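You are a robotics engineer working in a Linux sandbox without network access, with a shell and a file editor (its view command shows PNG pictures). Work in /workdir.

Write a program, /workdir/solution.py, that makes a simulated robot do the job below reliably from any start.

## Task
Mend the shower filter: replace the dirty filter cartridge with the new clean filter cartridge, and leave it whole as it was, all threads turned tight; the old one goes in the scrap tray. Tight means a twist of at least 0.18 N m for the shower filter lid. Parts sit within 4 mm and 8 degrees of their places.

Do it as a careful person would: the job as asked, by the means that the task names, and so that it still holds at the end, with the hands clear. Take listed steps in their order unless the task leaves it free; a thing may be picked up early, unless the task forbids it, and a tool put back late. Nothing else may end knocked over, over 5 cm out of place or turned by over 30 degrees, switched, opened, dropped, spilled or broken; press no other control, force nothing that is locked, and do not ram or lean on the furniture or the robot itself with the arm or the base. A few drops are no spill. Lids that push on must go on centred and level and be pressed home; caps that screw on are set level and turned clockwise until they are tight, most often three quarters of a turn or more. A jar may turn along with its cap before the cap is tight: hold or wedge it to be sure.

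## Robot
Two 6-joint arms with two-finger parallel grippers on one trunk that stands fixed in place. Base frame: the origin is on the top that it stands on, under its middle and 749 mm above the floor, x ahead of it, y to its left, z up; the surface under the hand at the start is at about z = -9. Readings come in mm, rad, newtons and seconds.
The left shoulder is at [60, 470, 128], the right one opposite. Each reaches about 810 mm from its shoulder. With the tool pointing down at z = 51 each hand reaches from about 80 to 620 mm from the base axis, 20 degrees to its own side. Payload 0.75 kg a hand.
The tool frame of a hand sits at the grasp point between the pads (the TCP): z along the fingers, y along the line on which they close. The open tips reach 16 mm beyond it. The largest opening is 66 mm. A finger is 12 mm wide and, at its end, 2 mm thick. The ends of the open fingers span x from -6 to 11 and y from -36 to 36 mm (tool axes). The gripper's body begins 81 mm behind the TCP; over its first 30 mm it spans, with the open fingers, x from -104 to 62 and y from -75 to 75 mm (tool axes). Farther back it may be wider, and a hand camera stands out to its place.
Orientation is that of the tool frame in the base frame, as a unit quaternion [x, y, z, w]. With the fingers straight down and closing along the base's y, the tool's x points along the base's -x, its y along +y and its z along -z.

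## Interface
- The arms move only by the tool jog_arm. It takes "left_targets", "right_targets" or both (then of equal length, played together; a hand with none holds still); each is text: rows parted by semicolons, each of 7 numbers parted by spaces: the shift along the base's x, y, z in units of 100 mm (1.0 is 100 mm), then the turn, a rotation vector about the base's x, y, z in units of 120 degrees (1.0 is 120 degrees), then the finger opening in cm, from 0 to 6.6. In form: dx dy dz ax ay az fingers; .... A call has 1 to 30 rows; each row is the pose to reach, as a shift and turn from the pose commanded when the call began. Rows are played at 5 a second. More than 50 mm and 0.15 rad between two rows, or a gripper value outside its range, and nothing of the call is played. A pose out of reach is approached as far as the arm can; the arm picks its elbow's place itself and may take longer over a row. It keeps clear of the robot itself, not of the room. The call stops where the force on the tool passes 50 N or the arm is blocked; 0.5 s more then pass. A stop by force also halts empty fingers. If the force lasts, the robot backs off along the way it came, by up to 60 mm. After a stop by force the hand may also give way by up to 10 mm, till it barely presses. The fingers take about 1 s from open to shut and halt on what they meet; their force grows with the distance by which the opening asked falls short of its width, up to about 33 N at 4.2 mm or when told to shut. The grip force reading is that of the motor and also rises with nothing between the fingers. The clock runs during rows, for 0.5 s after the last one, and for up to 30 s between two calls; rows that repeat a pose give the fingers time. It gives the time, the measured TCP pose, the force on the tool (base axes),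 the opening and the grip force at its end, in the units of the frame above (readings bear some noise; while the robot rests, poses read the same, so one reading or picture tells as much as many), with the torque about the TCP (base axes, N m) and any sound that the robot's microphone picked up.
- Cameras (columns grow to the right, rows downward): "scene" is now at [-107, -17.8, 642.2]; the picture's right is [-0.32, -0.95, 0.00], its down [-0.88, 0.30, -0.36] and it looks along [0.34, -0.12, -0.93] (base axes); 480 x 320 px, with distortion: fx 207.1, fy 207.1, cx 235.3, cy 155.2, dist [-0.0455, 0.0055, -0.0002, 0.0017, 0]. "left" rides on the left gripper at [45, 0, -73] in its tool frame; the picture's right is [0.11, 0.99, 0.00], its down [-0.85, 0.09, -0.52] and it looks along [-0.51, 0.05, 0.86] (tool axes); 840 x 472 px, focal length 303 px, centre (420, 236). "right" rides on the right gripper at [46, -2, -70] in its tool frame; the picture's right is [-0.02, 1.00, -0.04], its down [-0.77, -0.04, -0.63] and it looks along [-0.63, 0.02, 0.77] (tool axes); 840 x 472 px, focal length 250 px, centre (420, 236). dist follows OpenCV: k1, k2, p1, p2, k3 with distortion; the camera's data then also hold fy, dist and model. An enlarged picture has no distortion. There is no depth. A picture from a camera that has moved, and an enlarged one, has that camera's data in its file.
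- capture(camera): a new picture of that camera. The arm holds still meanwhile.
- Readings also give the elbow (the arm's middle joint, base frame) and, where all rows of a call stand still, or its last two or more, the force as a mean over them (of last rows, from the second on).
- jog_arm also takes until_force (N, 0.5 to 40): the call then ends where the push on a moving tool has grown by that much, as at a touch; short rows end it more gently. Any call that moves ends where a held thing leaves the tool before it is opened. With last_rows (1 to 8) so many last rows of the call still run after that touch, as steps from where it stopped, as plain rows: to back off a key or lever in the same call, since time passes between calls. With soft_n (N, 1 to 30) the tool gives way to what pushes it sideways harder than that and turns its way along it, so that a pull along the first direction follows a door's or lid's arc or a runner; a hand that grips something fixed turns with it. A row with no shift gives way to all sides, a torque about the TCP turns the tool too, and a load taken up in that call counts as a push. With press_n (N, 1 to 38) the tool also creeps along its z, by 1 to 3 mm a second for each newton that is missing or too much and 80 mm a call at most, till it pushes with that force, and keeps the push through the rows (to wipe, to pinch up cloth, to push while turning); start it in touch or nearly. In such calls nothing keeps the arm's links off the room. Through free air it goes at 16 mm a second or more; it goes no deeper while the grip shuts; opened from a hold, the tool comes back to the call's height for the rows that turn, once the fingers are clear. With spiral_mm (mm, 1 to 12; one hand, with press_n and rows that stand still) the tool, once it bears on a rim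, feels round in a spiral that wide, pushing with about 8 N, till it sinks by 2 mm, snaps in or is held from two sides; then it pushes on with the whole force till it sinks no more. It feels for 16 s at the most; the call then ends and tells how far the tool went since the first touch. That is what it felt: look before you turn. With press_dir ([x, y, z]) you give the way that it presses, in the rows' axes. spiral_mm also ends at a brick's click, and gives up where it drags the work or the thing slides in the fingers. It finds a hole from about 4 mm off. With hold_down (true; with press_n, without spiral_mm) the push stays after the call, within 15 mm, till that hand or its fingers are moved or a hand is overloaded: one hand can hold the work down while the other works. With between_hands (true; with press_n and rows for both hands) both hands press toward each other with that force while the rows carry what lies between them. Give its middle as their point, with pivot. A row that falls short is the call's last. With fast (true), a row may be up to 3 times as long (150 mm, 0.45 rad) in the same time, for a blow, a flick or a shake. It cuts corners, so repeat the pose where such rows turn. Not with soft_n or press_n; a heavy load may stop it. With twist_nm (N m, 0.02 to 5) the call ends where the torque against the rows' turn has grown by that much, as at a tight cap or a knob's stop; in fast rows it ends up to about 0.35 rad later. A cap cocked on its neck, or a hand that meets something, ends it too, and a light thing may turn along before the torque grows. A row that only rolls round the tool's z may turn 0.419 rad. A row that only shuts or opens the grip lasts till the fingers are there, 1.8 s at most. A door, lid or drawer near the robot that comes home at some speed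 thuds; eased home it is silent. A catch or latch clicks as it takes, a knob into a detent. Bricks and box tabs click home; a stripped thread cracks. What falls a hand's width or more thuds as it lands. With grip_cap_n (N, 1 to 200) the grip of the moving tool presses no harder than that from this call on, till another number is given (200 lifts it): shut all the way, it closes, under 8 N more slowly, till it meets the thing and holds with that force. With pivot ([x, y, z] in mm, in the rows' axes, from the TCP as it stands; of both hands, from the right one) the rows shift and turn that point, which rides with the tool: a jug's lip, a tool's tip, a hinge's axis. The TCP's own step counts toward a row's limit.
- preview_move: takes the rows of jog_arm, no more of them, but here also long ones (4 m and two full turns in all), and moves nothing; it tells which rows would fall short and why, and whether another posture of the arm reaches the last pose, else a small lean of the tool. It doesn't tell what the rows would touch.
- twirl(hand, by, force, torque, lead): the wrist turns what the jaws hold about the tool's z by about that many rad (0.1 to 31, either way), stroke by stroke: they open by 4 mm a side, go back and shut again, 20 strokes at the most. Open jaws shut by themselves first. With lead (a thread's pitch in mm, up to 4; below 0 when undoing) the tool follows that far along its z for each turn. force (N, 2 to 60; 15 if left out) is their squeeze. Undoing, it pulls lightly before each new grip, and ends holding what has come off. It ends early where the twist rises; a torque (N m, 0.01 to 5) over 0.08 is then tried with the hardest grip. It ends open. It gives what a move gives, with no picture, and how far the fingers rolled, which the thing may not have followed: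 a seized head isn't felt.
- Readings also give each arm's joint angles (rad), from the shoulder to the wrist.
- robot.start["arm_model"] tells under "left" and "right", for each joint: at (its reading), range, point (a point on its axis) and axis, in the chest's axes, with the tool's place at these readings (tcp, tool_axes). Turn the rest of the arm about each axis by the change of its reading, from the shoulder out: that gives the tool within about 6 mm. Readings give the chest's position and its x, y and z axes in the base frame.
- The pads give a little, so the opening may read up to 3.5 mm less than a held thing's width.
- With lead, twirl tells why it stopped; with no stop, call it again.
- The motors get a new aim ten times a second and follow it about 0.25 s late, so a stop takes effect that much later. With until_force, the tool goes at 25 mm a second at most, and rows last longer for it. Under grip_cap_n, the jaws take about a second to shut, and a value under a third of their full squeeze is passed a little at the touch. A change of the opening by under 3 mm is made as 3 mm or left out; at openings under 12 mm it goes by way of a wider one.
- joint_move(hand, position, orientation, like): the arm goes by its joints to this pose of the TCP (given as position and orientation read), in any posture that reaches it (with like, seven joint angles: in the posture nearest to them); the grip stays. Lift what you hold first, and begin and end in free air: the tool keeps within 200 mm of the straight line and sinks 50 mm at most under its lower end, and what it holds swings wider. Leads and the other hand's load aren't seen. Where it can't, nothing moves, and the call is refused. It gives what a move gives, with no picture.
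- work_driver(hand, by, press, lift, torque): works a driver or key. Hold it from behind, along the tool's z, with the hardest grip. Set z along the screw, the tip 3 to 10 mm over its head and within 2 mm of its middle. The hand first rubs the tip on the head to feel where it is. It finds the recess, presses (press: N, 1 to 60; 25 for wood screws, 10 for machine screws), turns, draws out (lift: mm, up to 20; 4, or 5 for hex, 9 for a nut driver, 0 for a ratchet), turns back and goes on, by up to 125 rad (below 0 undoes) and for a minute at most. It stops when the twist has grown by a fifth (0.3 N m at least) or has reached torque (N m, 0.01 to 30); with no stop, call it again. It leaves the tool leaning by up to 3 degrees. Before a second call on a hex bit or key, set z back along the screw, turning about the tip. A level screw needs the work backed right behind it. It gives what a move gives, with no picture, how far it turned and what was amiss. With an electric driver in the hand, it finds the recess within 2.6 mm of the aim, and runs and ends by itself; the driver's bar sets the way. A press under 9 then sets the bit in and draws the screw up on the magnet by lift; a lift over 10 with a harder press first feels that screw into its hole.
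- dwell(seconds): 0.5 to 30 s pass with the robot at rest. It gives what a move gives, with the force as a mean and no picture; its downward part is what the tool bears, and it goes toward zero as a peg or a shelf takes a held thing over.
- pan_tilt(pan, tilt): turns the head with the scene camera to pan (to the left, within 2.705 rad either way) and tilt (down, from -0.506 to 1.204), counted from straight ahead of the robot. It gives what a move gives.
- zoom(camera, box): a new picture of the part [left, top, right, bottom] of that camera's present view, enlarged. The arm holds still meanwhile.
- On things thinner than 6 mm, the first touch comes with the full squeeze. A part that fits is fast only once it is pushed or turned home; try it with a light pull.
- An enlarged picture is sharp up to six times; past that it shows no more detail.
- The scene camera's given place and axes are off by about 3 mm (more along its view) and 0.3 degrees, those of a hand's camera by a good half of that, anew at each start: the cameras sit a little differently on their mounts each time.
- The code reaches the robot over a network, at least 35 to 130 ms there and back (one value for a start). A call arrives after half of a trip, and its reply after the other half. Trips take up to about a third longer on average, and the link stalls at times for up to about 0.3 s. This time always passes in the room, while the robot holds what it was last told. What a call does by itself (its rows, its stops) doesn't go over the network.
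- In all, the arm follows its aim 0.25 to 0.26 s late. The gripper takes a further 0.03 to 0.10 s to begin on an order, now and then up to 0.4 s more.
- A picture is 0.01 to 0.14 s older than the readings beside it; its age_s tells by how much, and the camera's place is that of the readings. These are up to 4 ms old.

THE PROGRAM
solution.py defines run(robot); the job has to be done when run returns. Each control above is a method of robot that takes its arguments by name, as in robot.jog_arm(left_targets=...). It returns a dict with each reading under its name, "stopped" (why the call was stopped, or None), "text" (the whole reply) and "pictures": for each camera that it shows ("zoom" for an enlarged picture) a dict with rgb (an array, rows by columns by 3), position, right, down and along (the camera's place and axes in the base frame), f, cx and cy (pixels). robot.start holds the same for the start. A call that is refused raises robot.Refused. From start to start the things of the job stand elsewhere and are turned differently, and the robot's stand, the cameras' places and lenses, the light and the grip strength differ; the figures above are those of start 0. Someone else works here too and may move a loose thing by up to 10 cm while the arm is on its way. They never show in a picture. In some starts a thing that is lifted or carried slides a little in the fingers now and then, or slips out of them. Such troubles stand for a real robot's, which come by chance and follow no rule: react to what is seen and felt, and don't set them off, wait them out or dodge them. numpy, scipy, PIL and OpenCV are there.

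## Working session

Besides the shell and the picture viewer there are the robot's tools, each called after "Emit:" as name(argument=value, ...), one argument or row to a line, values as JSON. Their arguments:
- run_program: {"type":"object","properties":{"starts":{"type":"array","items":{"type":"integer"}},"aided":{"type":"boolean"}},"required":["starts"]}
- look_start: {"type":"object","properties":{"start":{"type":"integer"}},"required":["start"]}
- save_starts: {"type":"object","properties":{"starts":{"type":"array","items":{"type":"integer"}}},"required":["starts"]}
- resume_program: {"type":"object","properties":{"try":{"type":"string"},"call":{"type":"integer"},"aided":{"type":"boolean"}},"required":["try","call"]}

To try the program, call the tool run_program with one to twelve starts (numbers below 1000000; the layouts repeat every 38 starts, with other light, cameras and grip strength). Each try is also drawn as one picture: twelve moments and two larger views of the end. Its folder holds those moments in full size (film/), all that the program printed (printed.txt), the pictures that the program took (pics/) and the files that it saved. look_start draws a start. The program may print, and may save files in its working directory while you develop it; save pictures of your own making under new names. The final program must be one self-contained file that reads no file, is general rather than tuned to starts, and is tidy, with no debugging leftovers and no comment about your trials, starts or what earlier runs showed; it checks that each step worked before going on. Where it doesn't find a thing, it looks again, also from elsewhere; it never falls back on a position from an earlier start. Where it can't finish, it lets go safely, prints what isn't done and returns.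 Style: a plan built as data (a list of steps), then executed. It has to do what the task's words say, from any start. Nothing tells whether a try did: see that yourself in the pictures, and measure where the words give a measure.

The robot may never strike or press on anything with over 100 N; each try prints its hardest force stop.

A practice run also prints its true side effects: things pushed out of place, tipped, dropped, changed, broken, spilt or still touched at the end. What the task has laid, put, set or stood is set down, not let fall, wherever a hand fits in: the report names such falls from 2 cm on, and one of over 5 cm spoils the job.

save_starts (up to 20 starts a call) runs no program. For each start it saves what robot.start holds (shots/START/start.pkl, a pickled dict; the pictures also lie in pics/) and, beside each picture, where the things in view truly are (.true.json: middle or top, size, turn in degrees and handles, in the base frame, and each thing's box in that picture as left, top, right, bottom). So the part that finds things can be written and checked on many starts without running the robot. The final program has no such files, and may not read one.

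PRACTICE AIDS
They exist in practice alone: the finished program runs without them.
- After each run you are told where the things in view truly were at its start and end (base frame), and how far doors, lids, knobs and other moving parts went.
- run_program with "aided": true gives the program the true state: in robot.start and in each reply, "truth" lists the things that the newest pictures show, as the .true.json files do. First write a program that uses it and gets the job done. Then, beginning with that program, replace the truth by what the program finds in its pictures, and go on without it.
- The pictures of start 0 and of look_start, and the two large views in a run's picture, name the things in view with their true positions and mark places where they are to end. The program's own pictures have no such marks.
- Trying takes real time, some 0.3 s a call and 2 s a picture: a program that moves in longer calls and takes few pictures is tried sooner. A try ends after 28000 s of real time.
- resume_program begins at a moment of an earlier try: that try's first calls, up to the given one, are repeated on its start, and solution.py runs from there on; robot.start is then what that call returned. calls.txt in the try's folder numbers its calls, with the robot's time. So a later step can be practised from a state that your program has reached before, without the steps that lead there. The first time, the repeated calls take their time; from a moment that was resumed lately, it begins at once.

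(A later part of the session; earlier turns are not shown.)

```bash
cd /workdir && cat src/g_plan.py; cat dev/fake.py; cat dev/spy.py
```

```text
# ---------------------------------------------------------------- planning

MAST_ROOM = [Solid.rod((0, 0, -20), (0, 0, 45), 64), Solid.rod((0, 0, 45), (0, 0, 110), 54),
             Solid.rod((-8, 0, 105), (-82, 0, 600), 42)]
BAY = np.array([[0, 1, 0, 588], [0.339, 0.941, 0, 606], [-0.339, 0.941, 0, 594], [0.981, 0.196, 0, 562],
                [-0.912, 0, -0.410, 30]])   # planes over (x, |y|, z) that the arms stay within, for the walls' sake
MARGIN = 6.0            # the least room that a hand keeps at work
STAND_OFF = 45.0        # how far short of a grip the hand stops to look
STRAIGHT_WRIST = 0.2    # the wrist never stops straighter than this (rad)
WIDE_BITE = 23.0        # how much lower the fingers are on the lid's wall than on its nipple


def grip_width(shape):
    return 2 * {CARTRIDGE: CARTRIDGE_R, OPEN_FILTER: NECK_R}.get(shape, NIPPLE_R)


def opening_for(shape):
    return min(WIDE_OPEN, grip_width(shape) + 20)


def grip_on(body, tilt=0.0):
    """How a body sits in the tool's frame when it is taken at its top, the fingers tilted by so many degrees."""
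    bite = {CARTRIDGE: 23 if body.axis[2] > 0.5 else 52, OPEN_FILTER: 41}.get(body.shape, 11) * body.scale
    sin, cos = math.sin(math.radians(tilt)), math.cos(math.radians(tilt))
    axis = np.array([-sin, 0, -cos])
    depth = bite - 10 * cos - 7 * abs(sin)
    return replace(body, foot=PAD - axis * (length(body.top - body.foot) - depth), axis=axis)


def stance(held, body, azimuth):
    """The tool's pose that puts what it holds in the place of this body."""
    axes = tool_axes(azimuth, 90)
    axes = turn_onto(axes @ held.axis, body.axis) @ axes
    return Pose(body.foot - axes @ held.foot, axes)


def side_grip(housing, axes):
    return Pose(housing.foot + max(50 * housing.scale, 49.5) * UP - axes @ (PAD + 2 * UP), axes)


def lid_grip(lid, azimuth, wide=False):
    return stance(grip_on(lid), lid, azimuth).backed(-WIDE_BITE * min(lid.scale, 1) * wide)


def stride(joints, others):
    return length((others - joints) * [2, 2, 2, 1, 1, 0.5])


def divided(corners, step):
    return [joints for a, b in itertools.pairwise(corners) for joints in np.linspace(a, b, 2 + int(stride(a, b) / step))[1:]]


def stops_along(start, end, random):
    """Postures that part a leg into short hops, with the wrist well bent in each."""
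    count = 1 + int(stride(start, end) / 1.3)
    shares = (np.arange(1, count) + random.uniform(-0.3, 0.3, (8, count - 1))) / count
    choices = start + shares[..., None] * (end - start)
    return [*max(choices, key=lambda stops: np.abs(stops[:, 4]).min(initial=2 * STRAIGHT_WRIST)), end]


def detours(start, goal, random):
    """Lists of poses to pass on the way, the short and low ones first."""
    ways = [(0, [])]
    for spread, rise in itertools.product((0, 0, 40, 40, 80, 80, 150), [8, 12, 25, 50, 80, 120, 160, 220] * 6):
        shifts = np.c_[random.normal(0, spread, (2, 2)), rise * random.uniform(0.6, 1, 2)]
        turned = random.choice([0, 0, 0.5, 1]), random.choice([1, 1, 0.5, 0])
        vias = [Pose(end.p + shift, start.toward(goal, share).R)
                for end, shift, share in zip((start, goal), shifts, sorted(turned))]
        way = sum(length(b.p - a.p) for a, b in itertools.pairwise([start, *vias, goal]))
        ways.append((way + 2 * rise, vias))
    return [vias for _, vias in sorted(ways, key=lambda way: way[0])]


def explore(start, end, is_open, random):
    """Grow trees of postures from both ends till they meet. Gives the corners of that way, or None."""
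    trees = [[start]], [[end]]
    for tree, other in [trees, trees[::-1]] * 1500:
        aim = np.clip(random.normal(start + random.random(6) * (end - start), 0.35), JOINT_LOW + 0.1, JOINT_HIGH - 0.1)
        branch = min(tree, key=lambda branch: stride(branch[-1], aim))
        tip = branch[-1] + (aim - branch[-1]) * min(1, random.uniform(0.15, 1) / stride(branch[-1], aim))
        if abs(tip[4]) > STRAIGHT_WRIST and is_open(branch[-1], tip):
            tree.append(branch + [tip])
            rest = min(other, key=lambda branch: stride(branch[-1], tip))
            if is_open(tip, rest[-1]):
                way = tree[-1] + rest[::-1]
                return shortened(way if way[0] is start else way[::-1], is_open)
    return None


def shortened(way, is_open):
    if len(way) < 3:
        return way
    farthest = next(index for index in range(len(way) - 1, 0, -1) if index == 1 or is_open(way[0], way[index]))
    return way[:1] + shortened(way[farthest:], is_open)


@dataclass
class Hold:
    """One hand holds the housing from the side; the other turns the lid from above, between two azimuths,
    by its nipple or, for more twist, with a wide grip on its wall."""
    holder: Arm
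    axes: np.ndarray
    turner: Arm
    least: float
    most: float
    wide: bool = False


@dataclass
class Transfer:
    """How an arm takes a part in order to bring it to a place."""
    arm: Arm
    tilt: float
    azimuth: float


class Planner:
    """Finds postures and ways that keep clear of the scene."""

    def __init__(self, scene):
        self.scene, self.arms, self.calibration = scene, scene.rig.arms, scene.calibration
        self.random = np.random.default_rng(0)
        self.caution = 1.0      # the share of the usual margins that is kept

    def obstacles(self, but=(), arm=None):
        """What is in the way; if an arm is given, the other arm is among it."""
        solids = MAST_ROOM + self.scene.solids(but) + self.scene.tray_walls()
        solids += [part.zone for part in self.scene.lost_parts() if part.last_seen]
        return solids + (self.arms[OTHER[arm.side]].solids() if arm else [])

    def clearance(self, solids, obstacles):
        """The room (mm, up to 40) between these solids and the obstacles, the table or the bay's bounds."""
        points = np.vstack([solid.skin() for solid in solids])
        folded = np.c_[points[:, 0], np.abs(points[:, 1]), points[:, 2]]
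        room = min(40.0, points[:, 2].min() - self.calibration.table + 2, (BAY[:, 3] - folded @ BAY[:, :3].T).min())
        low, high = points.min(0), points.max(0)
        for solid in obstacles:
            extent = np.abs(solid.pose.R) @ solid.half + max(room, 0)
            if np.all(solid.pose.p + extent > low) and np.all(solid.pose.p - extent < high):
                room = min(room, solid.distance(points).min())
        return room

    def room_in(self, arm, joints, opening, obstacles, load=()):
        """The room that the arm has in this posture, with a load that is given in the tool's frame."""
        solids = arm.solids(joints, opening)[1:] + [solid.moved(arm.pose_at(joints)) for solid in load]
        return min([self.clearance(solids, obstacles), *(100 * length((joints - met)[:3]) - 5 for met in arm.blocked_at)])

    def fits(self, arm, poses, opening, obstacles, margin=MARGIN):
        """Whether the arm reaches all these poses with room, and with travel of its joints, to spare."""
        return all(joints is not None and travel_left(joints) > 0.08 * self.caution
                   and self.room_in(arm, joints, opening, obstacles) > margin * self.caution
                   for joints in map(arm.solve, poses))

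    def route(self, arm, goal, margin=18.0):
        """The postures to pass on a clear way to the goal; None if there is none."""
        obstacles, start, end = self.obstacles(arm=arm), arm.joints, arm.solve(goal)
        load = [solid for part in self.scene.parts if part.hand is arm for solid in part.body.solids()]

        def room(joints, group):
            return self.room_in(arm, joints, arm.width, group, load)

        def is_clear(joints):
            """Near its ends, the way needs little more room than there is at them."""
            here = arm.pose_at(joints).p
            return all(room(joints, group) > min(margin, *(spare - 3 + 0.12 * length(here - p) for p, spare in ends))
                       for group, ends in groups)

        def is_open(*corners):
            path = divided(corners, 0.1)
            return all(map(is_clear, [*corners[1:], *path[::4], *path[2::4], *path[1::2]]))

        if end is None or room(end, obstacles) < 0:
            return None
        touched = [solid for solid in obstacles if room(start, [solid]) < min(3, room(start, []))]
        groups = [(group, [(arm.pose.p, room(start, group)), (goal.p, room(end, group))])
                  for group in ([solid for solid in obstacles if solid not in touched], *([solid] for solid in touched))]
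        ways = ([start, *map(arm.solve, vias), end] for vias in detours(arm.pose, goal, self.random))
        corners = next((way for way in ways if all(joints is not None for joints in way) and is_open(*way)), None)
        corners = corners or explore(start, end, is_open, self.random)
        return corners and [joints for leg in itertools.pairwise(corners) for joints in stops_along(*leg, self.random)]

    def viewpoint(self, arm, target, distance, taken):
        """A pose to look at the target from, unlike the postures taken so far; or None."""
        def novelty(pose):
            return min((stride(arm.solve(pose), joints) for joints in taken), default=math.inf)

        obstacles = self.obstacles(arm=arm)
        poses = (Pose(target, tool_axes(bearing(arm.side, target) + swing, pitch) @ about(2, roll)).backed(distance)
                 for roll in (0, 1.3, -1.3) for swing in (0, 0.6, -0.6, 1.1, -1.1) for pitch in (50, 30, 65, 85))
        poses = [pose for pose in poses if self.fits(arm, [pose], WIDE_OPEN, obstacles, 25)
                 and abs(arm.solve(pose)[4]) > STRAIGHT_WRIST and novelty(pose) > 0.5]
        return max(poses, key=lambda pose: min(novelty(pose), 1.6) - 0.1 * stride(arm.joints, arm.solve(pose)), default=None)

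    def is_on_housing(self, body):
        housing = self.scene.housing
        return (body.shape in (CARTRIDGE, LID) and housing.known
                and length((body.foot - self.scene.body(housing).foot)[:2]) < 25)

    def headroom(self, body):
        """How far a body has to rise to be clear of what it stands in."""
        rim = self.calibration.table + TRAY_RIM * self.scene.in_tray(body.foot)
        if self.is_on_housing(body):
            rim = self.scene.body(self.scene.housing).at((EMPTY_HOUSING if body.shape is CARTRIDGE else OPEN_FILTER).height)[2]
        return max(0.0, rim + 14 + body.radius * length(body.axis[:2]) - body.foot[2])

    def azimuths(self, arm, part, held, body, also=(), among=None, margin=MARGIN):
        """Yields the azimuths at which the arm, with this grip, can take or leave the part in the place of the body."""
        but = (part, self.scene.housing) if self.is_on_housing(body) else (part,)
        obstacles = self.obstacles(but) + list(also)
        if body.axis[2] < 0.5:
            among = math.atan2(body.axis[1], body.axis[0]) + np.array([0, math.pi])
        elif among is None:
            among = bearing(arm.side, body.foot) + 0.35 * np.array(sorted(range(-9, 10), key=abs))
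        rise = (self.headroom(body) + 8) * UP
        for azimuth in among:
            pose = stance(held, body, azimuth)
            stops = pose.shifted(rise), pose, pose.backed(STAND_OFF)
            if self.fits(arm, stops, opening_for(body.shape), obstacles, margin) and abs(arm.solve(pose)[4]) > STRAIGHT_WRIST:
                yield azimuth

    def arrivals(self, part, places):
        """Yields places on which a held part can be stood, each with an azimuth. The filter is never turned."""
        arm, closing = part.hand, part.hand.pose.R[:, 1]
        among = [math.atan2(-closing[0], closing[1])] if part is self.scene.housing else None
        for margin, place in itertools.product((2 * MARGIN, MARGIN, MARGIN / 3), places):
            for azimuth in self.azimuths(arm, part, part.body, replace(part.body, foot=place, axis=UP),
                                         self.arms[OTHER[arm.side]].solids(), among, margin):
                yield place, azimuth

    def transfer(self, part, places, tilts, start=None, sides=SIDES, keep_free=()):
        """The first way to bring the part to one of the places with a single grip; or None."""
        start, keeps_azimuth = start or self.scene.body(part), part is self.scene.housing

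        @functools.cache
        def takes(side, tilt):
            return list(itertools.islice(self.azimuths(self.arms[side], part, grip_on(start, tilt), start, keep_free),
                                         None if keeps_azimuth else 1))

        sides = sorted(sides, key=lambda side: length(start.foot - SHOULDER[side]))
        for tilt, side, place in itertools.product(tilts, sides, places):
            if takes(side, tilt):
                for azimuth in self.azimuths(self.arms[side], part, grip_on(start, tilt), replace(start, foot=place, axis=UP),
                                             among=takes(side, tilt) if keeps_azimuth else None):
                    return Transfer(self.arms[side], tilt, azimuth if keeps_azimuth else takes(side, tilt)[0])
        return None

    def spots(self, part, near, keep_free=(), room=35.0):
        """Free places on the table for the part, the nearest first."""
        points = MAP[::6, ::6].reshape(-1, 3)
        radius = part.shape.radius * self.calibration.scale + room * self.caution
        points = points[(on_map(self.scene.inland, points) > radius) & (points[:, 0] > 0)]
        points = points + self.calibration.table * UP
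        for solid, height in itertools.product([self.scene.tray, *self.obstacles(but=(part,)), *keep_free], (10, 70)):
            points = points[solid.distance(points + height * UP) > radius]
        return sorted(points, key=lambda point: length(point - near))

    def hold(self, place, but=()):
        """The best way to hold the housing at this place and turn its lid; or None."""
        housing = Body(CLOSED_FILTER, self.scene.ground(place), UP, self.calibration.scale)
        obstacles, options = self.obstacles(but=(self.scene.housing, *but)), []
        for side, turner in self.arms.items():
            if turner.solve(lid_grip(housing, bearing(side, housing.foot)).backed(65)) is not None:
                holder, postures = self.arms[OTHER[side]], self.lid_postures(turner, housing, obstacles, False)
                for ease, axes, solids in self.side_grips(holder, housing, obstacles)[:4]:
                    least, most = self.free_arc(postures, solids)
                    if most - least > 1.7:
                        options.append((ease + 3.3 * (most - least), Hold(holder, axes, turner, least, most)))
        return max(options, key=lambda option: option[0], default=(0, None))[1]

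    def widened(self, hold):
        """The same hold with a wide grip on the lid, if there is room for that."""
        housing = replace(self.scene.body(self.scene.housing), play=0.0)
        postures = self.lid_postures(hold.turner, housing, self.obstacles(but=(self.scene.housing,)), True)
        for margin in (MARGIN, MARGIN / 2, 0):
            least, most = self.free_arc(postures, hold.holder.solids(), margin)
            if most - least > 0.5:
                return replace(hold, least=least, most=most, wide=True)
        return hold

    def lid_postures(self, arm, housing, obstacles, wide):
        """For azimuths all round: the arm's solids as it grips the lid, or None where it can't."""
        opening, postures = WIDE_OPEN if wide else opening_for(LID), {}
        for azimuth in bearing(arm.side, housing.foot) + np.linspace(-2.7, 2.7, 19):
            pose = lid_grip(housing, azimuth, wide)
            fits = self.fits(arm, [pose], opening, obstacles)
            postures[azimuth] = arm.solids(arm.solve(pose), opening)[1:] if fits else None
        return postures

    def free_arc(self, postures, holder, margin=MARGIN):
        """The ends of the longest run of azimuths that keep clear of the holding arm's solids."""
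        def is_clear(azimuth):
            return postures[azimuth] is not None and self.clearance(postures[azimuth], holder) > margin

        run = max((list(run) for clear, run in itertools.groupby(postures, is_clear) if clear), key=len, default=[0])
        return run[0], run[-1]

    def side_grips(self, arm, housing, obstacles):
        """Ways to take the housing from the side, the easiest first: (ease, tool axes, the arm's solids)."""
        grips = []
        for swing in np.arange(-1.35, 1.4, 0.15):
            axes = tool_axes(bearing(arm.side, housing.foot) + swing, 14)
            pose = side_grip(housing, axes)
            stops = [pose, pose.backed(STAND_OFF), pose.backed(STAND_OFF).shifted(30 * UP)]
            path = [arm.solve(stop) for stop in stops]
            if any(joints is None or abs(joints[4]) < STRAIGHT_WRIST or abs(joints[3] - path[0][3]) > 1 for joints in path):
                continue
            if self.fits(arm, stops, WIDE_OPEN, obstacles):
                points = np.vstack([solid.skin() for joints in path[:2] for solid in arm.solids(joints, WIDE_OPEN)[3:]])
                room = min(solid.distance(points).min() for solid in obstacles)
                grips.append((0.5 * min(room, 25) + 10 - 4 * abs(swing), axes, arm.solids(path[0], WIDE_OPEN)))
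        return sorted(grips, key=lambda grip: -grip[0])


FAKED=set(); RNG=np.random.default_rng(5)
def fake(J,part,tag):
    if tag in FAKED or part.fitted: return
    FAKED.add(tag); S=J.scene; foot=S.body(part).foot
    c=[s for s in J.planner.spots(part,foot,room=20) if 30<length(s-foot)<95]
    if c: s=c[RNG.integers(len(c))]; dprint('#! FAKE',tag,(s-foot)[:2].round()); S.note_standing(part,s)
def _fk(st):
    def act(job):
        n=st.act.__name__; S=job.scene
        if n=='calibrate': fake(job,S.housing,'cal')
        if n=='take_lid_off': fake(job,S.housing,'hold')
        if n=='fit_clean_cartridge': fake(job,S.clean,'clean') if 'clean' not in FAKED else fake(job,S.housing,'empty')
        if n=='scrap_dirty_cartridge' and 'tray' not in FAKED:
            FAKED.add('tray'); d=np.array([60,-20*np.sign(S.tray.pose.p[1]),0.]); dprint('#! FAKE tray'); S.tray=S.tray.moved(Pose(d,np.eye(3)))
        st.act(job)
    act.__name__=st.act.__name__
    return Step(st.aim,act,st.is_done)
PLAN=[_fk(s) for s in PLAN]
def print(*a):
    dprint('#!',*a)
    if 'While' in a[0]: keep(JOB,JOB.rig,'t%d'%SPY.n)
def _wrap(st):
    def act(job):
        global JOB; JOB=job
        dprint('## ',st.act.__name__,SPY.n,SPY.last['t']); keep(job,job.rig,'s%d'%SPY.n); st.act(job)
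        if st.act.__name__ in('calibrate','put_lid_on'): showcal(job.calibration)
    return Step(st.aim,act,st.is_done)
PLAN=[_wrap(s) for s in PLAN]
_run=run
def run(robot):
    robot=Spy(robot)
    try: _run(robot)
    except Exception: dprint('#! CRASH',traceback.format_exc()[-900:].replace('\n','\n#'))
    dprint('#= calls',robot.n,'t',robot.last['t'],'cpu %.0f'%__import__('time').process_time())


import builtins, pickle, traceback
np.set_printoptions(precision=1,suppress=True,linewidth=200)
_out=open('out.txt','w')
def dprint(*a): builtins.print(*a,file=_out,flush=True)
class Spy:
    def __init__(s,robot):
        global SPY; SPY=s
        s.r=robot; s.start=robot.start; s.Refused=robot.Refused; s.n=0; s.last=robot.start; s.T={}; s.shown={}
        s.note(robot.start)
    def note(s,r):
        for t in r.get('truth',[]):
            if 'centre' in t: s.T[t['name'].replace('shower filter ','').split()[0]]=t
        o=''
        for k,t in s.T.items():
            v='%d,%d,%d y%d t%d'%(*t['centre'],t['yaw'],t['tilt'])
            if s.shown.get(k)!=v: s.shown[k]=v; o+=f' | {k[:5]} {v}'
        return o
    def __getattr__(s,name):
        def f(**k):
            try: r=getattr(s.r,name)(**k); s.n+=1
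            except s.Refused as e: s.n+=1; dprint('#! REFUSED',s.n,np.round(k.get('like',0),1)); raise
            if 't' in r: s.last=r
            o=f'  {s.n} {name[:4]} '+' '.join(f'{a}={np.round(b,2) if isinstance(b,(float,list)) else b}' for a,b in k.items() if 'targets' not in a and a not in('box','like','orientation'))
            for h in ('left','right'):
                if h+'_targets' in k:
                    rows=k[h+'_targets'].split(';'); w=np.array(rows[-1].split(),float); o+='%s n%d d(%.1f %.1f %.1f) r%.0f'%(h[0].upper(),len(rows),*w[:3]*100,np.linalg.norm(w[3:6])*120)
                    if 't' in r: o+=' > (%.1f %.1f %.1f) q%.2f F(%.0f %.0f %.0f) T%.2f w%.1f'%(*r[h+'_position'],r[h+'_joint angles'][6],*r[h+'_ft_force'],r[h+'_wrist_torque'][2],r[h+'_gripper_width'])
            ex={a:b for a,b in r.items() if a not in s.KEYS and 'allow' not in a and 'mean' not in a and 'times' not in a and not a.startswith(('left_','right_'))}
            if r['stopped']: o+=f' STOP {r["stopped"]}'
            if ex: o+=f' EXTRA {ex}'
            dprint(o+s.note(r))
            return r
        return f
    KEYS={'stopped','text','t','chest position','chest axes','head pan, tilt','pictures','truth','taken','arm_model','stops so far'}

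def keep(obj,rig,name='state'):
    r=rig.robot; rig.robot=None
    def flat(o,seen):
        for g in ('CARTRIDGE','LID','EMPTY_HOUSING','OPEN_FILTER','CLOSED_FILTER'):
            if o is globals()[g]: return ('G',g)
        if isinstance(o,(list,tuple)) and not hasattr(o,'_fields'): return ('L',type(o).__name__,[flat(x,seen) for x in o])
        if isinstance(o,dict): return ('D',{k:flat(v,seen) for k,v in o.items()})
        if hasattr(o,'__dict__') and type(o).__name__ in globals():
            if id(o) in seen: return ('R',id(o))
            seen[id(o)]=o; return ('O',type(o).__name__,id(o),{k:flat(v,seen) for k,v in o.__dict__.items() if k not in('rgb','dx','dy')})
        return ('V',o)
    pickle.dump(flat(obj,{}),open(name+'.pkl','wb')); rig.robot=r
def restore(path):
    def build(f,seen):
        if f[0]=='G': return globals()[f[1]]
        if f[0]=='L': return (list if f[1]=='list' else tuple)([build(x,seen) for x in f[2]])
        if f[0]=='D': return {k:build(v,seen) for k,v in f[1].items()}
        if f[0]=='R': return seen[f[1]]
        if f[0]=='O':
            o=object.__new__(globals()[f[1]]); seen[f[2]]=o
            o.__dict__.update({k:build(v,seen) for k,v in f[3].items()}); return o
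        return f[1]
    return build(pickle.load(open(path,'rb')),{})

def hook(cls,name,before=None,after=None):
    if not hasattr(cls,name): return
    f=getattr(cls,name)
    def g(*a,**k):
        if before: dprint(before(*a,**k))
        r=f(*a,**k)
        if after: dprint(after(r,*a,**k))
        return r
    setattr(cls,name,g)
def terr(S,part,body=None):
    k={'filter':'housing'}.get(part.name,part.name.split()[0]); t=SPY.T.get(k)
    if not t or not part.known: return ''
    b=body or S.body(part); c=b.at(39) if k=='housing' else b.middle
    return ' err %s'%(c-t['centre'])
_fit=View.fit
def _f(s,*a,**k):
    global LASTFIT; r=_fit(s,*a,**k); LASTFIT='none' if r is None else 'q%.2f pl%.1f~%.1f'%(r.quality,r.body.play,r.play_sd); return r
View.fit=_f
_search=View.search; REC=open('fits.pkl','wb')
def _se(s,b,reach):
    global LASTFIT; r=_search(s,b,reach); LASTFIT='none' if r is None else 'q%.2f pl%.1f~%.1f'%(r.quality,r.body.play,r.play_sd)
    record(s,b,reach,r and r.body); return r
def record(s,b,reach,r):
    nm=lambda b:b and ([g for g in ('CARTRIDGE','LID','EMPTY_HOUSING','OPEN_FILTER','CLOSED_FILTER') if b.shape is globals()[g]][0],b.foot,b.axis,b.scale,b.play)
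    pickle.dump(dict(n=SPY.n,cam=s.camera,jpg=cv2.imencode('.jpg',s.rgb.astype(np.uint8),[1,97,cv2.IMWRITE_JPEG_SAMPLING_FACTOR,cv2.IMWRITE_JPEG_SAMPLING_FACTOR_444])[1],f=s.f,c=s.centre,joints=s.joints,rp=(s.read_pose.p,s.read_pose.R),tc=(s.to_camera.p,s.to_camera.R),
        bl=[(x.pose.p,x.pose.R,x.half,x.is_round) for x in s.blockers],b=nm(b),reach=reach,r=nm(r),T=dict(SPY.T)),REC); REC.flush()
View.search=_se
_refit=View.refit
def _re(s,b,tool):
    global LASTFIT; r=_refit(s,b,tool); LASTFIT='none' if r is None else 'q%.2f'%r.quality
    record(s,b,(tool.p,tool.R),r and r.body); return r
View.refit=_re
_su=Calibration.surprise; SU=[]
def _s(s,x): r=_su(s,x); SU.append(round(r,1)); return r
Calibration.surprise=_s
def _sight(r,S,cam,part,*a,**k):
    o=f' sight {cam} {part.name} {r} {LASTFIT} su{SU}'+terr(S,S.whole(part)); SU.clear(); return o
hook(Scene,'sight',after=_sight)
hook(Scene,'find',after=lambda r,S,cam,part:f'# find {cam} {part.name} {r}'+terr(S,part))
hook(Scene,'review',after=lambda r,S:'# review MOVED' if r else ' review ok')
hook(Scene,'check_grip',after=lambda r,S,p:f' grip {p.name} {LASTFIT} top{p.body.top} ax{np.degrees(p.body.axis[:2])}'+terr(S,p))
hook(Handler,'lower',after=lambda r,J,p,l:f'# lower {p.name} {r:.1f}'+terr(J.scene,p))
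hook(Handler,'pick',before=lambda J,p,t:f'# pick {p.name} {t.arm.side} tilt {t.tilt}')
hook(Repair,'hold_housing',before=lambda J,h:f'# hold {h.holder.side} range {h.most-h.least:.1f}')
hook(Repair,'grip_lid',after=lambda r,J,h,az:f' regrip {LASTFIT} play {(J.scene.lid.raised-LID_SEAT)*J.calibration.scale:.1f}')
hook(Repair,'comes_off',after=lambda r,J,a:f'# comes_off {r}')
hook(Repair,'release_housing',after=lambda r,J:f'# released {LASTFIT}')
TW=[]; _tw=Repair.twist
def _t(s,a): r=_tw(s,a); TW.append(int(100*r)); return r
Repair.twist=_t
def _res(r,J,h): o=f'# resists {r:.2f} wide {h.wide} idle {np.mean(J.idle_twists):.2f} {TW}'; TW.clear(); return o
hook(Repair,'wring',after=_res)
def showcal(c):
    sd=np.sqrt(np.diag(c.spread))
    dprint('# table %.1f~%.1f scale %.3f'%(c.table,sd[0],c.scale),*['%s %s~%s'%(h[0],np.degrees(c.x[c.OFFSETS[h]]),np.degrees(sd[c.OFFSETS[h]])) for h in SIDES])
```

```bash
cd /workdir && cat src/e_arm.py; cat dev/seg.sh; python3 dev/rep.py 050 | uniq -f1 | cut -c1-200
```

```text
# ---------------------------------------------------------------- the arms

WIDE_OPEN = 66.0
POSE_WEIGHT = np.array([1, 1, 1, 200, 200, 200.0])
FRICTION = np.radians([0.33, 0.46, 0.45, 0.17, 0.15, 0.27])     # how far a joint trails its aim
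LINK_BOXES = (                          # (link, spans along its x, y, z); link 6 is the tool
    (1, (-25, 80), (-52, 52), (0, 220)),
    (1, (-25, 80), (-52, 52), (220, 325)),
    (2, (-25, 200), (-52, 52), (-24, 24)),
    (3, (0, 115), (-42, 42), (-47, 25)),
    (6, (-36, 24), (-30, 30), (-220, -100)),
    (6, (-27, 27), (-75, 75), (-102, -70)),
    (6, (-58, -27), (-25, 25), (-136, -100)),
    (6, (-110, -58), (-25, 25), (-136, -90)))
CAMERA_BOX = ((27, 62), (-9, 9), (-92, -70))
FINGER_SLICES = ((8.5, 5, 16, 4), (12, 12, 4, -12), (17, 22, -12, -30), (25, 33, -30, -70))   # half width, depth, z


def sag(joints):
    """How far gravity draws the soft joints from their aims."""
    frames = link_frames("right", np.r_[0, joints[1:]])
    upper, fore = (frames[2].p - frames[1].p)[0] / 300, (frames[4].p - frames[2].p)[0] / 300
    hand = frames[6].R[:, 2]
    moment = np.cross(hand, -UP)
    return np.radians([0, 0.1 + 0.5 * upper + 0.31 * fore + 0.06 * hand[0], 0.1 + 0.79 * fore + 0.16 * hand[0],
                       0.75 * moment @ frames[3].R[:, 0], 0.1 * moment @ frames[4].R[:, 1], 0])


def joint_steps(side, joints, pose):
    """The small joint changes that take the tool to a nearby pose."""
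    slopes, here = jacobian(side, joints) * POSE_WEIGHT[:, None], forward(side, joints)
    miss = np.r_[pose.p - here.p, turn_vector(pose.R @ here.R.T)] * POSE_WEIGHT
    return np.linalg.solve(slopes.T @ slopes + 100 * np.eye(6), slopes.T @ miss)


class Arm:
    """One arm, moved by true (calibrated) poses."""

    def __init__(self, rig, side):
        self.rig, self.side = rig, side
        self.opening = WIDE_OPEN
        self.signs = np.array([-1, 1, 1, -1, 1, -1]) if side == "left" else 1
        self.take(rig.robot.start)
        self.aim = forward(side, self.joints)   # the pose last commanded
        self.trim = np.zeros(6)                 # learnt: the lead that the joints need besides friction and sag
        self.blocked_at = []                    # postures in which it has met something on its way

    def take(self, readings):
        def read(name):
            return np.array(readings[f"{self.side}_{name}"], float)
        joints = read("joint angles")[[0, 1, 3, 4, 5, 6]] * self.signs
        self.joints = joints + joint_steps(self.side, joints, Pose(read("position"), forward(self.side, joints).R))
        self.width = float(read("gripper_width"))
        self.twist = abs(read("wrist_torque") @ self.pose.R[:, 2])

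    @property
    def pose(self):
        return self.pose_at(self.joints)

    def pose_at(self, joints):
        return self.rig.calibration.frames(self.side, joints)[-1]

    def solve(self, pose, near=None):
        return self.rig.calibration.solve(self.side, pose, near)

    def solids(self, joints=None, opening=None):
        """Boxes round the arm: its root first, the camera last."""
        frames = self.rig.calibration.frames(self.side, self.joints if joints is None else joints)
        gap = (self.width if opening is None else opening) / 2
        return ([Solid.box(frames[link], *spans) for link, *spans in LINK_BOXES]
                + [Solid.box(frames[6], (PAD[0] - half, PAD[0] + half), (sign * gap, sign * (gap + depth)), span)
                   for half, depth, *span in FINGER_SLICES for sign in (-1, 1)]
                + [Solid.box(frames[6], *CAMERA_BOX)])

    def sweep(self, pose, distance):
        """The arm's solids at this pose and drawn back from it, with the fingers wide open."""
        postures = (self.solve(pose.backed(back)) for back in (0, distance))
        return [solid for joints in postures if joints is not None for solid in self.solids(joints, WIDE_OPEN)]

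    def order(self, aim, control, **arguments):
        reply = self.rig.call(control, **arguments)
        hindrance = reply["stopped"] or next((key for key in reply if "out of reach" in key), None)
        self.aim = forward(self.side, self.joints) if hindrance else aim
        if hindrance:
            if control == "joint_move" and "held thing" not in hindrance:
                self.blocked_at.append(self.joints)
            raise Trouble(f"the {self.side} arm was held up: {hindrance}")

    def play(self, aims):
        """Command these poses, one a row."""
        for first in range(0, len(aims), 30):
            rows = aims[first:first + 30]
            numbers = [(*(aim.p - self.aim.p) / 100, *np.degrees(turn_vector(aim.R @ self.aim.R.T)) / 120,
                        self.opening / 10) for aim in rows]
            text = ";".join(" ".join(f"{v:.6f}" for v in row) for row in numbers)
            self.order(rows[-1], "jog_arm", **{f"{self.side}_targets": text})

    def aim_for(self, joints, slack):
        return forward(self.side, joints + slack - sag(joints) + self.trim)

    def retrim(self, slack):
        """Learn from where a move through free air has ended."""
        lead = joint_steps(self.side, self.joints, self.aim) + sag(self.joints) - self.trim
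        excess = lead - np.where(np.abs(slack) < FRICTION, np.clip(lead, -FRICTION, FRICTION), slack)
        self.trim = np.clip(self.trim + 0.35 * np.clip(excess, -0.012, 0.012), -0.015, 0.015)

    def glide(self, joints):
        """Go to a posture by the joints."""
        slack = np.clip(8 * (joints - self.joints), -FRICTION, FRICTION)
        aim = self.aim_for(joints, slack)
        self.order(aim, "joint_move", hand=self.side, position=aim.p.tolist(),
                   orientation=Rotation.from_matrix(aim.R).as_quat().tolist(),
                   like=np.insert(joints * self.signs, 2, 0).tolist())
        self.retrim(slack)

    def follow(self, path, touching=False):
        """Go through joint angles, one set a row, leading each joint by its friction and sag."""
        previous, slack, aims = self.joints, np.zeros(6), []
        moves = np.abs(np.array(path) - previous).max(0) > 0.001
        for joints in path:
            slack = np.clip(slack + 8 * (joints - previous) * moves, -FRICTION, FRICTION)
            aims.append(self.aim_for(joints, slack))
            previous = joints
        self.play(aims + aims[-1:])
        if not touching:
            self.retrim(slack)

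    def line(self, goal, step=10.0, touching=False):
        start, path = self.pose, [self.joints]
        distance, angle = start.gap(goal)
        count = max(1, math.ceil(distance / step), math.ceil(angle / 0.1))
        for share in np.arange(1, count + 1) / count:
            path.append(self.solve(start.toward(goal, share), path[-1]))
            if path[-1] is None:
                raise Trouble(f"the {self.side} arm cannot reach that far")
        self.follow(path[1:], touching)

    def settle(self, goal, within=1.0, point=PAD, height_within=1.5):
        """Go to a nearby pose, and creep on until this point of the tool is in its place."""
        for attempt in range(8):
            miss, leeway = self.pose.apply(point) - goal.apply(point), 1 + 0.1 * attempt
            if (length(miss[:2]) < within * leeway and abs(miss[2]) < height_within * leeway
                    and self.pose.gap(goal)[1] < 0.012 * leeway):
                return
            self.line(goal, step=6.0)
        if self.pose.gap(goal)[0] > 4 * max(within, height_within):
            raise Trouble(f"the {self.side} hand does not come to its place")

    def bear(self, shift=ORIGIN):
        """Lean on what the hand touches as if to move by this shift; with none, ease off."""
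        self.line(self.pose.shifted(shift), step=4.0, touching=True)

    def roll(self, angle, rise=0.0):
        """Roll the hand about its own axis."""
        count = max(1, math.ceil(abs(angle) / 0.4))
        self.play([Pose(self.aim.p + share * rise * UP, self.aim.R @ about(2, share * angle))
                   for share in np.arange(1, count + 1) / count])

    def fingers(self, opening):
        if opening != self.opening:
            self.opening = opening
            self.play([self.aim] * 3)


class Rig:
    """The robot with its arms, its cameras and their calibration."""

    def __init__(self, robot):
        self.robot = robot
        self.calibration = Calibration()
        self.arms = {side: Arm(self, side) for side in SIDES}
        self.lenses = {name: View(picture, name) for name, picture in robot.start["pictures"].items()}
        self.mounts = {side: forward(side, arm.joints).inverse() @ self.lenses[side].read_pose
                       for side, arm in self.arms.items()}

    def call(self, control, **arguments):
        try:
            reply = getattr(self.robot, control)(**arguments)
        except self.robot.Refused as refusal:
            raise Refusal(f"the robot refused {control}: {refusal}") from refusal
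        if "left_position" in reply:
            for arm in self.arms.values():
                arm.take(reply)
        return reply

    def turn_head(self, pan, tilt):
        self.call("pan_tilt", pan=pan, tilt=tilt)
        self.lenses["scene"] = View(self.call("capture", camera="scene")["pictures"]["scene"], "scene")

    def lens(self, camera):
        """The camera's full view as it stands now (its picture is an old one)."""
        lens = self.lenses[camera]
        if camera != "scene":
            lens.joints = self.arms[camera].joints
            lens.read_pose = forward(camera, lens.joints) @ self.mounts[camera]
        return lens

    def picture(self, camera, points, margin=0.0):
        """A new picture, enlarged on these points and `margin` mm around them."""
        lens = self.lens(camera)
        seen = self.calibration.camera_pose(lens).inverse().apply(np.reshape(points, (-1, 3)))
        pixels, border = lens.pixels(seen), margin * lens.f / np.maximum(seen[:, 2:], 30)
        low, high = np.clip([(pixels - border).min(0), (pixels + border).max(0)], 0, lens.size)
        finest = max(1 / 6, lens.f / max(seen[:, 2].mean(), 30) / 3.5)
        half = lens.size / 2 * min(1.0, max(finest, *((high - low) / lens.size)))
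        middle = np.clip((low + high) / 2, half, lens.size - half)
        if camera != "scene" and half[0] > 0.45 * lens.size[0]:
            picture = self.call("capture", camera=camera)["pictures"][camera]
        else:
            box = [int(v) for v in (*middle - half, *middle + half)]
            picture = self.call("zoom", camera=camera, box=box)["pictures"]["zoom"]
        return View(picture, camera, lens.joints)


#!/bin/sh
# seg.sh run from to
awk -v a=$2 -v b=$3 '/^  [0-9]+ /{n=$1} n>=a && n<=b' /workdir/runs/$1/out.txt | grep -v 'zoom camera=[a-z]*$' | cut -c1-${4:-190}
050_start1 
   #! FAKE cal [-48.  59.] nosee20 MOVED 
   #! FAKE hold [-83.   4.] l3.9 nosee81 MOVED 
   !86 something has been moved. r5.4 STUCK pl-1.1 
   #! FAKE tray dirR0 MOVED 
   !229 the right hand does not come to its place. dirR0 
   #! FAKE clean [ 3. 33.] cleL0 nosee284 
   !284 the clean cartridge is not where it was. 
   #! FAKE empty [-47. -70.] cleL0 nosee298 MOVED nosee333 
   !333 the filter is not where it was. NOFIND NOFIND NOFIND NOFIND NOFIND NOFIND 
   !354 the filter is not to be seen. NOFIND NOFIND NOFIND NOFIND NOFIND NOFIND 
   !449 the filter is not to be seen. 
   #! Not done: seat the clean cartridge in the housing; set th 449 t 511.8 cpu 155
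050_start3 
   #! FAKE cal [55. 54.] nosee19 MOVED 
   #! FAKE hold [  2. -89.] l5.4 nosee76 NOFIND nosee80 MOVED 
   !89 something has been moved. NOFIND NOFIND NOFIND NOFIND NOFIND NOFIND 
   !114 the filter is not to be seen. NOFIND NOFIND NOFIND NOFIND NOFIND NOFIND 
   !248 the filter is not to be seen. 
   #! Not done: unscrew the lid and stand it aside; put the dir 248 t 270.9 cpu 165
050_start8 
   #! FAKE cal [79. -5.] nosee24 MOVED 
   #! FAKE hold [-47.  67.] l5.4 nosee81 MOVED 
   !86 something has been moved. STUCK pl-0.7 
   #! FAKE tray dirR15 MOVED 
   !221 the right hand does not come to its place. MOVED 
   !228 something has been moved. 
   !228 the right arm cannot reach that far. 
   #! Not done: put the dirty cartridge in the scrap tray; seat 235 t 309.0 cpu 62
050_start12 
   #! FAKE cal [-32.  71.] nosee20 MOVED 
   #! FAKE hold [ 3. 88.] 
   !73 no arm can move the filter. nosee75 MOVED r5.4 STUCK pl-0.7 
   #! FAKE tray dirL15 MOVED 
   !195 there is no way to put the dirty cartridge down as it is held. dirL15 
   #! FAKE clean [-30.  10.] cleL0 nosee251 
   !251 the clean cartridge is not where it was. 
   #! FAKE empty [-84.  -6.] cleL0 nosee263 MOVED 
   !268 something has been moved. cleL0 lidL0 T0.36 pl-0.6 
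   !409 no arm can move the filter. 
   #! Not done: stand the filter back where it was; clear the h 424 t 508.9 cpu 97
```

```bash
cd /workdir && dev/seg.sh 050_start1 195 232 170 | head -70; echo ------; dev/seg.sh 050_start1 284 334 170 | head -80
```

```text
 sight right filter True q0.59 pl-1.1~0.3 su[1.6] err [-4.4  1.5 -1.5]
# released q0.59 pl-1.1~0.3
##  scrap_dirty_cartridge 195 236.2
#! FAKE tray
# pick dirty cartridge right tilt 0
  196 join hand=left position=[266.  211.3 222.7]
  197 join hand=left position=[295.5 400.9 329.7]
  198 jog_ R n3 d(0.0 0.0 0.0) r0 > (181.0 -6.3 72.7) q0.30 F(3 7 -7) T0.00 w56.6
  199 join hand=right position=[194.1 -50.8 107. ]
  200 join hand=right position=[251.4 -14.9 137. ]
  201 join hand=right position=[158.2 -19.9 197.5]
  202 join hand=right position=[165.9  22.2 189.8]
  203 join hand=right position=[183.3  54.8 177.4]
  204 join hand=right position=[193.9  58.3 166.4]
# review MOVED
 sight right dirty cartridge True q0.68 pl0.7~0.4 su[0.8] err [-4.  -1.2 -1.9]
  207 jog_ R n4 d(-0.3 -4.4 -11.9) r0 > (196.3 53.2 134.1) q0.03 F(4 19 3) T0.08 w56.6
  208 jog_ R n2 d(3.4 0.4 6.7) r1 > (197.0 51.7 135.7) q0.03 F(-1 -2 -5) T0.04 w56.6
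 sight right dirty cartridge True q0.68 pl0.5~0.3 su[1.1] err [-3.7 -0.4 -1.5]
  210 jog_ R n6 d(-1.3 0.5 -38.5) r1 > (196.6 55.5 112.5) q0.03 F(2 8 3) T-0.06 w56.6
  211 jog_ R n2 d(1.1 -2.1 0.3) r1 > (197.1 53.1 110.5) q0.03 F(3 9 2) T0.04 w56.6
  212 jog_ R n3 d(0.0 0.0 0.0) r0 > (197.3 52.1 110.7) q0.03 F(3 8 2) T0.06 w37.4 | dirty 201,41,65 y75 t1
  213 jog_ R n15 d(-0.1 -1.2 83.4) r0 > (197.6 49.9 194.4) q0.02 F(-4 -20 -7) T0.03 w37.4 | dirty 201,40,149 y76 t1
 grip dirty cartridge q0.69 top[ 1.3 -0.1 -7.2] ax[ 0.1 -1.2] err [-2.9 -1.1 -2.4]
  215 join hand=right position=[194.8  50.8 213.4] | dirty 202,38,156 y76 t0
  216 join hand=right position=[183.9  19.6 214.2] | dirty 192,10,150 y76 t1
  217 join hand=right position=[164.5 -52.4 190.9] | dirty 171,-62,133 y75 t0
  218 join hand=right position=[ 145.1 -128.3  154.8] | dirty 149,-139,102 y75 t1
  219 join hand=right position=[ 146.7 -128.1  143.4] | dirty 152,-139,96 y76 t1
 grip dirty cartridge q0.69 top[ 1.1 -0.4 -7.2] ax[ 0.3 -1. ] err [-4.3 -0.7 -1.1]
 review ok
  222 jog_ R n7 d(0.1 0.1 -34.6) r1 > (148.1 -122.7 123.4) q0.05 F(-1 3 27) T-0.07 w37.4 | dirty 152,-133,78 y75 t1 | scrap 90,-151,13 y79 t0
  223 jog_ R n4 d(1.6 -1.6 -2.7) r0 > (148.2 -122.6 123.4) q0.05 F(-0 3 29) T0.02 w37.4
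  224 jog_ R n4 d(-1.6 -0.8 -1.9) r1 > (148.1 -122.5 123.4) q0.05 F(0 1 30) T0.00 w37.4 | dirty 153,-133,78 y75 t1
  225 jog_ R n5 d(-0.0 -0.1 -1.5) r0 > (148.1 -122.5 123.4) q0.05 F(-2 -4 28) T-0.03 w37.4
  226 jog_ R n5 d(-0.0 -0.1 -1.5) r0 > (148.1 -122.4 123.4) q0.05 F(-2 -4 32) T-0.03 w37.4
  227 jog_ R n5 d(1.9 -0.6 -1.5) r1 > (147.6 -122.3 122.9) q0.05 F(-4 -9 31) T-0.05 w37.4 | dirty 152,-133,78 y75 t1
  228 jog_ R n4 d(-1.5 -0.3 -1.1) r0 > (147.9 -122.3 122.7) q0.06 F(-1 -4 34) T0.03 w37.4
  229 jog_ R n4 d(0.8 -0.5 -0.1) r0 > (147.8 -122.2 122.3) q0.05 F(-4 -7 32) T-0.15 w37.4
#! While trying to put the dirty cartridge in the scrap tray: the right hand does not come to its place.
  230 jog_ R n5 d(0.7 11.3 45.6) r5 > (147.1 -125.2 129.6) q0.05 F(-0 -0 -5) T-0.03 w37.4 | dirty 151,-137,86 y75 t2 | scrap 89,-152,13 y79 t0
 grip dirty cartridge q0.66 top[ 0.9  0.  -8.8] ax[-1.6  0.4] err [-4.1 -0.2 -1.4]
  232 join hand=right position=[ 177.2 -178.3  136.3] | dirty 178,-189,86 y75 t3
------
 sight left clean cartridge False q0.29 pl0.0~1.5 su[] err [ 0.  33.  -2.3]
#! While trying to seat the clean cartridge in the housing: the clean cartridge is not where it was.
 sight scene clean cartridge True q0.69 pl0.0~1.5 su[1.0] err [-3.8 -0.3 -2.7]
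# find scene clean cartridge True err [-3.8 -0.3 -2.7]
  290 join hand=left position=[257.7 237.  150.1]
  291 join hand=left position=[298.3 265.2 248.4]
  292 join hand=left position=[310.4 318.4 342.1]
  293 join hand=left position=[295.6 402.1 325.6]
 review ok
##  fit_clean_cartridge 294 351.2
#! FAKE empty [-47. -70.]
# pick clean cartridge left tilt 0
  295 join hand=left position=[300.5 298.7 245.6]
  296 join hand=left position=[224.5 191.7 138.5]
 sight scene filter False q0.10 pl0.0~1.5 su[] err [-51.  -71.   -2.6]
 sight scene filter True q0.76 pl0.0~1.5 su[1.1] err [-4.4 -0.8 -3.6]
# find scene filter True err [-4.4 -0.8 -3.6]
# review MOVED
 sight left clean cartridge True q0.67 pl0.0~1.5 su[0.5] err [-1.8 -0.7 -2.8]
  305 jog_ L n4 d(4.7 1.3 -15.1) r1 > (226.8 192.9 121.9) q-0.03 F(0 -2 5) T0.07 w56.6
 sight left clean cartridge True q0.71 pl0.0~1.5 su[0.5] err [-2.  -0.8 -2.7]
  307 jog_ L n6 d(0.0 -0.2 -29.9) r0 > (228.2 192.2 92.4) q-0.03 F(0 -2 4) T0.02 w56.6
  308 jog_ L n2 d(-1.5 -5.5 4.1) r1 > (226.0 194.1 91.0) q-0.03 F(-4 8 -2) T-0.14 w56.6
  309 jog_ L n2 d(2.7 -0.9 5.8) r1 > (226.1 191.6 92.2) q-0.03 F(-0 -0 -5) T0.04 w56.6
  310 jog_ L n3 d(0.0 0.0 0.0) r0 > (226.5 191.5 92.3) q-0.03 F(-1 1 1) T0.03 w37.4 | clean 222,188,50 y126 t0
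  311 jog_ L n4 d(-0.7 1.0 14.4) r0 > (226.4 191.9 107.2) q-0.03 F(-0 3 -5) T-0.06 w37.4 | clean 221,189,65 y126 t0
 grip clean cartridge q0.72 top[ 2.8 -0.4 -8.8] ax[-0.1 -0.4] err [-2.2 -0.6 -2.7]
  313 join hand=left position=[228.6 190.1 192.9] | clean 221,190,137 y126 t1
  314 join hand=left position=[220.3  94.7 206.5] | clean 214,96,156 y122 t0
  315 join hand=left position=[160.6 -29.  197.2] | clean 153,-29,145 y116 t0
  316 join hand=left position=[168.1 -27.7 122.2] | clean 158,-31,66 y107 t0
 grip clean cartridge q0.72 top[ 3.  -0.4 -8.5] ax[-0.1 -0.4] err [-5.3  0.6 -3.8]
 review ok
 sight left filter True q0.67 pl0.0~1.5 su[2.3] err [-3.5  0.9 -6.4]
  320 jog_ L n20 d(42.2 75.4 68.1) r1 > (209.1 45.8 175.0) q-0.17 F(4 -13 1) T0.10 w37.4 | housi 214,68,48 y79 t36 | clean 203,43,133 y107 t1
  321 jog_ L n2 d(-3.1 -4.3 5.9) r1 > (208.5 46.6 176.8) q-0.17 F(1 1 -6) T-0.01 w37.4 | housi 214,69,48 y79 t37 | clean 203,44,135 y107 t0
  322 jog_ L n2 d(-1.5 -0.1 -1.7) r0 > (209.1 44.4 177.8) q-0.17 F(4 -11 1) T-0.12 w37.4 | clean 203,41,136 y107 t1
  323 jog_ L n2 d(1.9 1.8 -3.3) r1 > (208.5 46.3 177.9) q-0.16 F(2 -4 0) T-0.07 w37.4 | clean 203,43,136 y107 t0
  324 jog_ L n6 d(1.1 0.4 -23.0) r1 > (208.6 46.0 163.3) q-0.16 F(1 -4 4) T-0.02 w37.4 | housi 233,109,30 y140 t87 | clean 203,43,122 y107 t0
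# lower clean cartridge -4.1 err [-4.9 -0.7 -3.7]
  325 jog_ L n8 d(-0.8 -1.4 -36.2) r1 > (209.2 45.1 128.7) q-0.17 F(1 -2 4) T0.05 w37.4 | housi 234,110,29 y150 t89 | clean 204,41,87 y107 t1
  326 jog_ L n2 d(-0.4 0.2 -1.2) r0 > (209.3 45.4 127.0) q-0.17 F(-0 0 1) T0.02 w37.4 | clean 204,42,85 y107 t1
  327 jog_ L n2 d(0.6 -2.7 4.0) r1 > (208.1 46.1 125.8) q-0.17 F(-4 10 -3) T0.03 w37.4 | clean 202,43,84 y107 t0
 grip clean cartridge q0.77 top[ 3.  -0.1 -9.5] ax[-0.3 -0.3] err [-4.2 -0.2 -2.2]
  329 jog_ L n9 d(-0.4 3.2 -33.3) r1 > (207.8 45.3 98.2) q-0.17 F(2 -2 3) T0.04 w37.4 | clean 202,42,56 y107 t0
# lower clean cartridge -4.6 err [-4.6 -0.3 -1.8]
  330 jog_ L n2 d(0.3 -2.5 7.3) r1 > (207.9 45.1 98.1) q-0.17 F(0 -0 0) T-0.01 w37.4 | clean 202,41,56 y107 t1
  331 jog_ L n3 d(0.0 0.0 0.0) r0 > (208.0 44.9 98.1) q-0.17 F(3 -5 0) T-0.06 w57.3 | clean 199,38,50 y101 t0
  332 jog_ L n7 d(0.5 0.0 51.0) r1 > (207.3 45.2 139.9) q-0.17 F(-0 -0 -6) T-0.02 w57.3
 sight left filter False q0.29 pl-0.4~0.8 su[] err [-36.5 -68.1   5.6]
#! While trying to seat the clean cartridge in the housing: the filter is not where it was.
```

```bash
cd /workdir && dev/seg.sh 050_start3 62 92 200 | head -60
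```

```text
  62 join hand=right position=[ 135.1 -117.   157.4]
  63 join hand=right position=[ 205.8 -127.4  185.3]
  64 join hand=right position=[ 267.4 -144.3  225.2]
  65 join hand=right position=[ 267.6 -147.8  211.3]
 review ok
 sight right filter True q0.66 pl0.3~1.0 su[1.7] err [-0.9  3.5 -4.2]
  68 join hand=right position=[ 312.8 -252.4  264.8]
  69 join hand=right position=[ 297.7 -404.4  329.6]
# table -7.5~3.4 scale 0.980 l [ 0.3  0.6 -0.   0.   1.7  2.3]~[0.6 0.2 0.3 0.1 0.3 0.5] r [-0.7 -0.   0.2  3.3  0.6  1. ]~[0.8 0.3 0.3 0.1 0.4 0.5]
##  take_lid_off 69 85.0
#! FAKE hold [  2. -89.]
# hold left range 5.4
  70 join hand=left position=[416.8 220.7 270.4]
  71 join hand=left position=[418.2  82.8 232.1]
  72 join hand=left position=[421.9 -12.  190.9]
  73 join hand=left position=[ 267.4 -141.6   90.1] | housi 212,-167,35 y-75 t68 | clean 119,-225,33 y-72 t65 | lid 162,-195,58 y-75 t68 | dirty 192,-177,41 y-74 t71
  74 join hand=left position=[ 263.4 -181.7  111.2] | housi 184,-170,24 y-66 t89 | clean 84,-326,15 y92 t90 | lid 128,-195,24 y-66 t89 | dirty 163,-179,21 y-65 t93
  75 zoom camera=scene | clean 84,-324,15 y92 t90
  76 zoom camera=scene | clean 84,-320,15 y92 t90
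 sight scene filter False q0.07 pl-0.7~1.3 su[] err [ 74.  -58.    6.7]
# find scene filter False
 sight scene clean cartridge False q0.14 pl0.0~1.5 su[] err [ 83.  124.3  23.5]
# find scene clean cartridge True err [-1.5  2.  -4.4]
# review MOVED
#! While trying to unscrew the lid and stand it aside: something has been moved.
# find scene filter False
```

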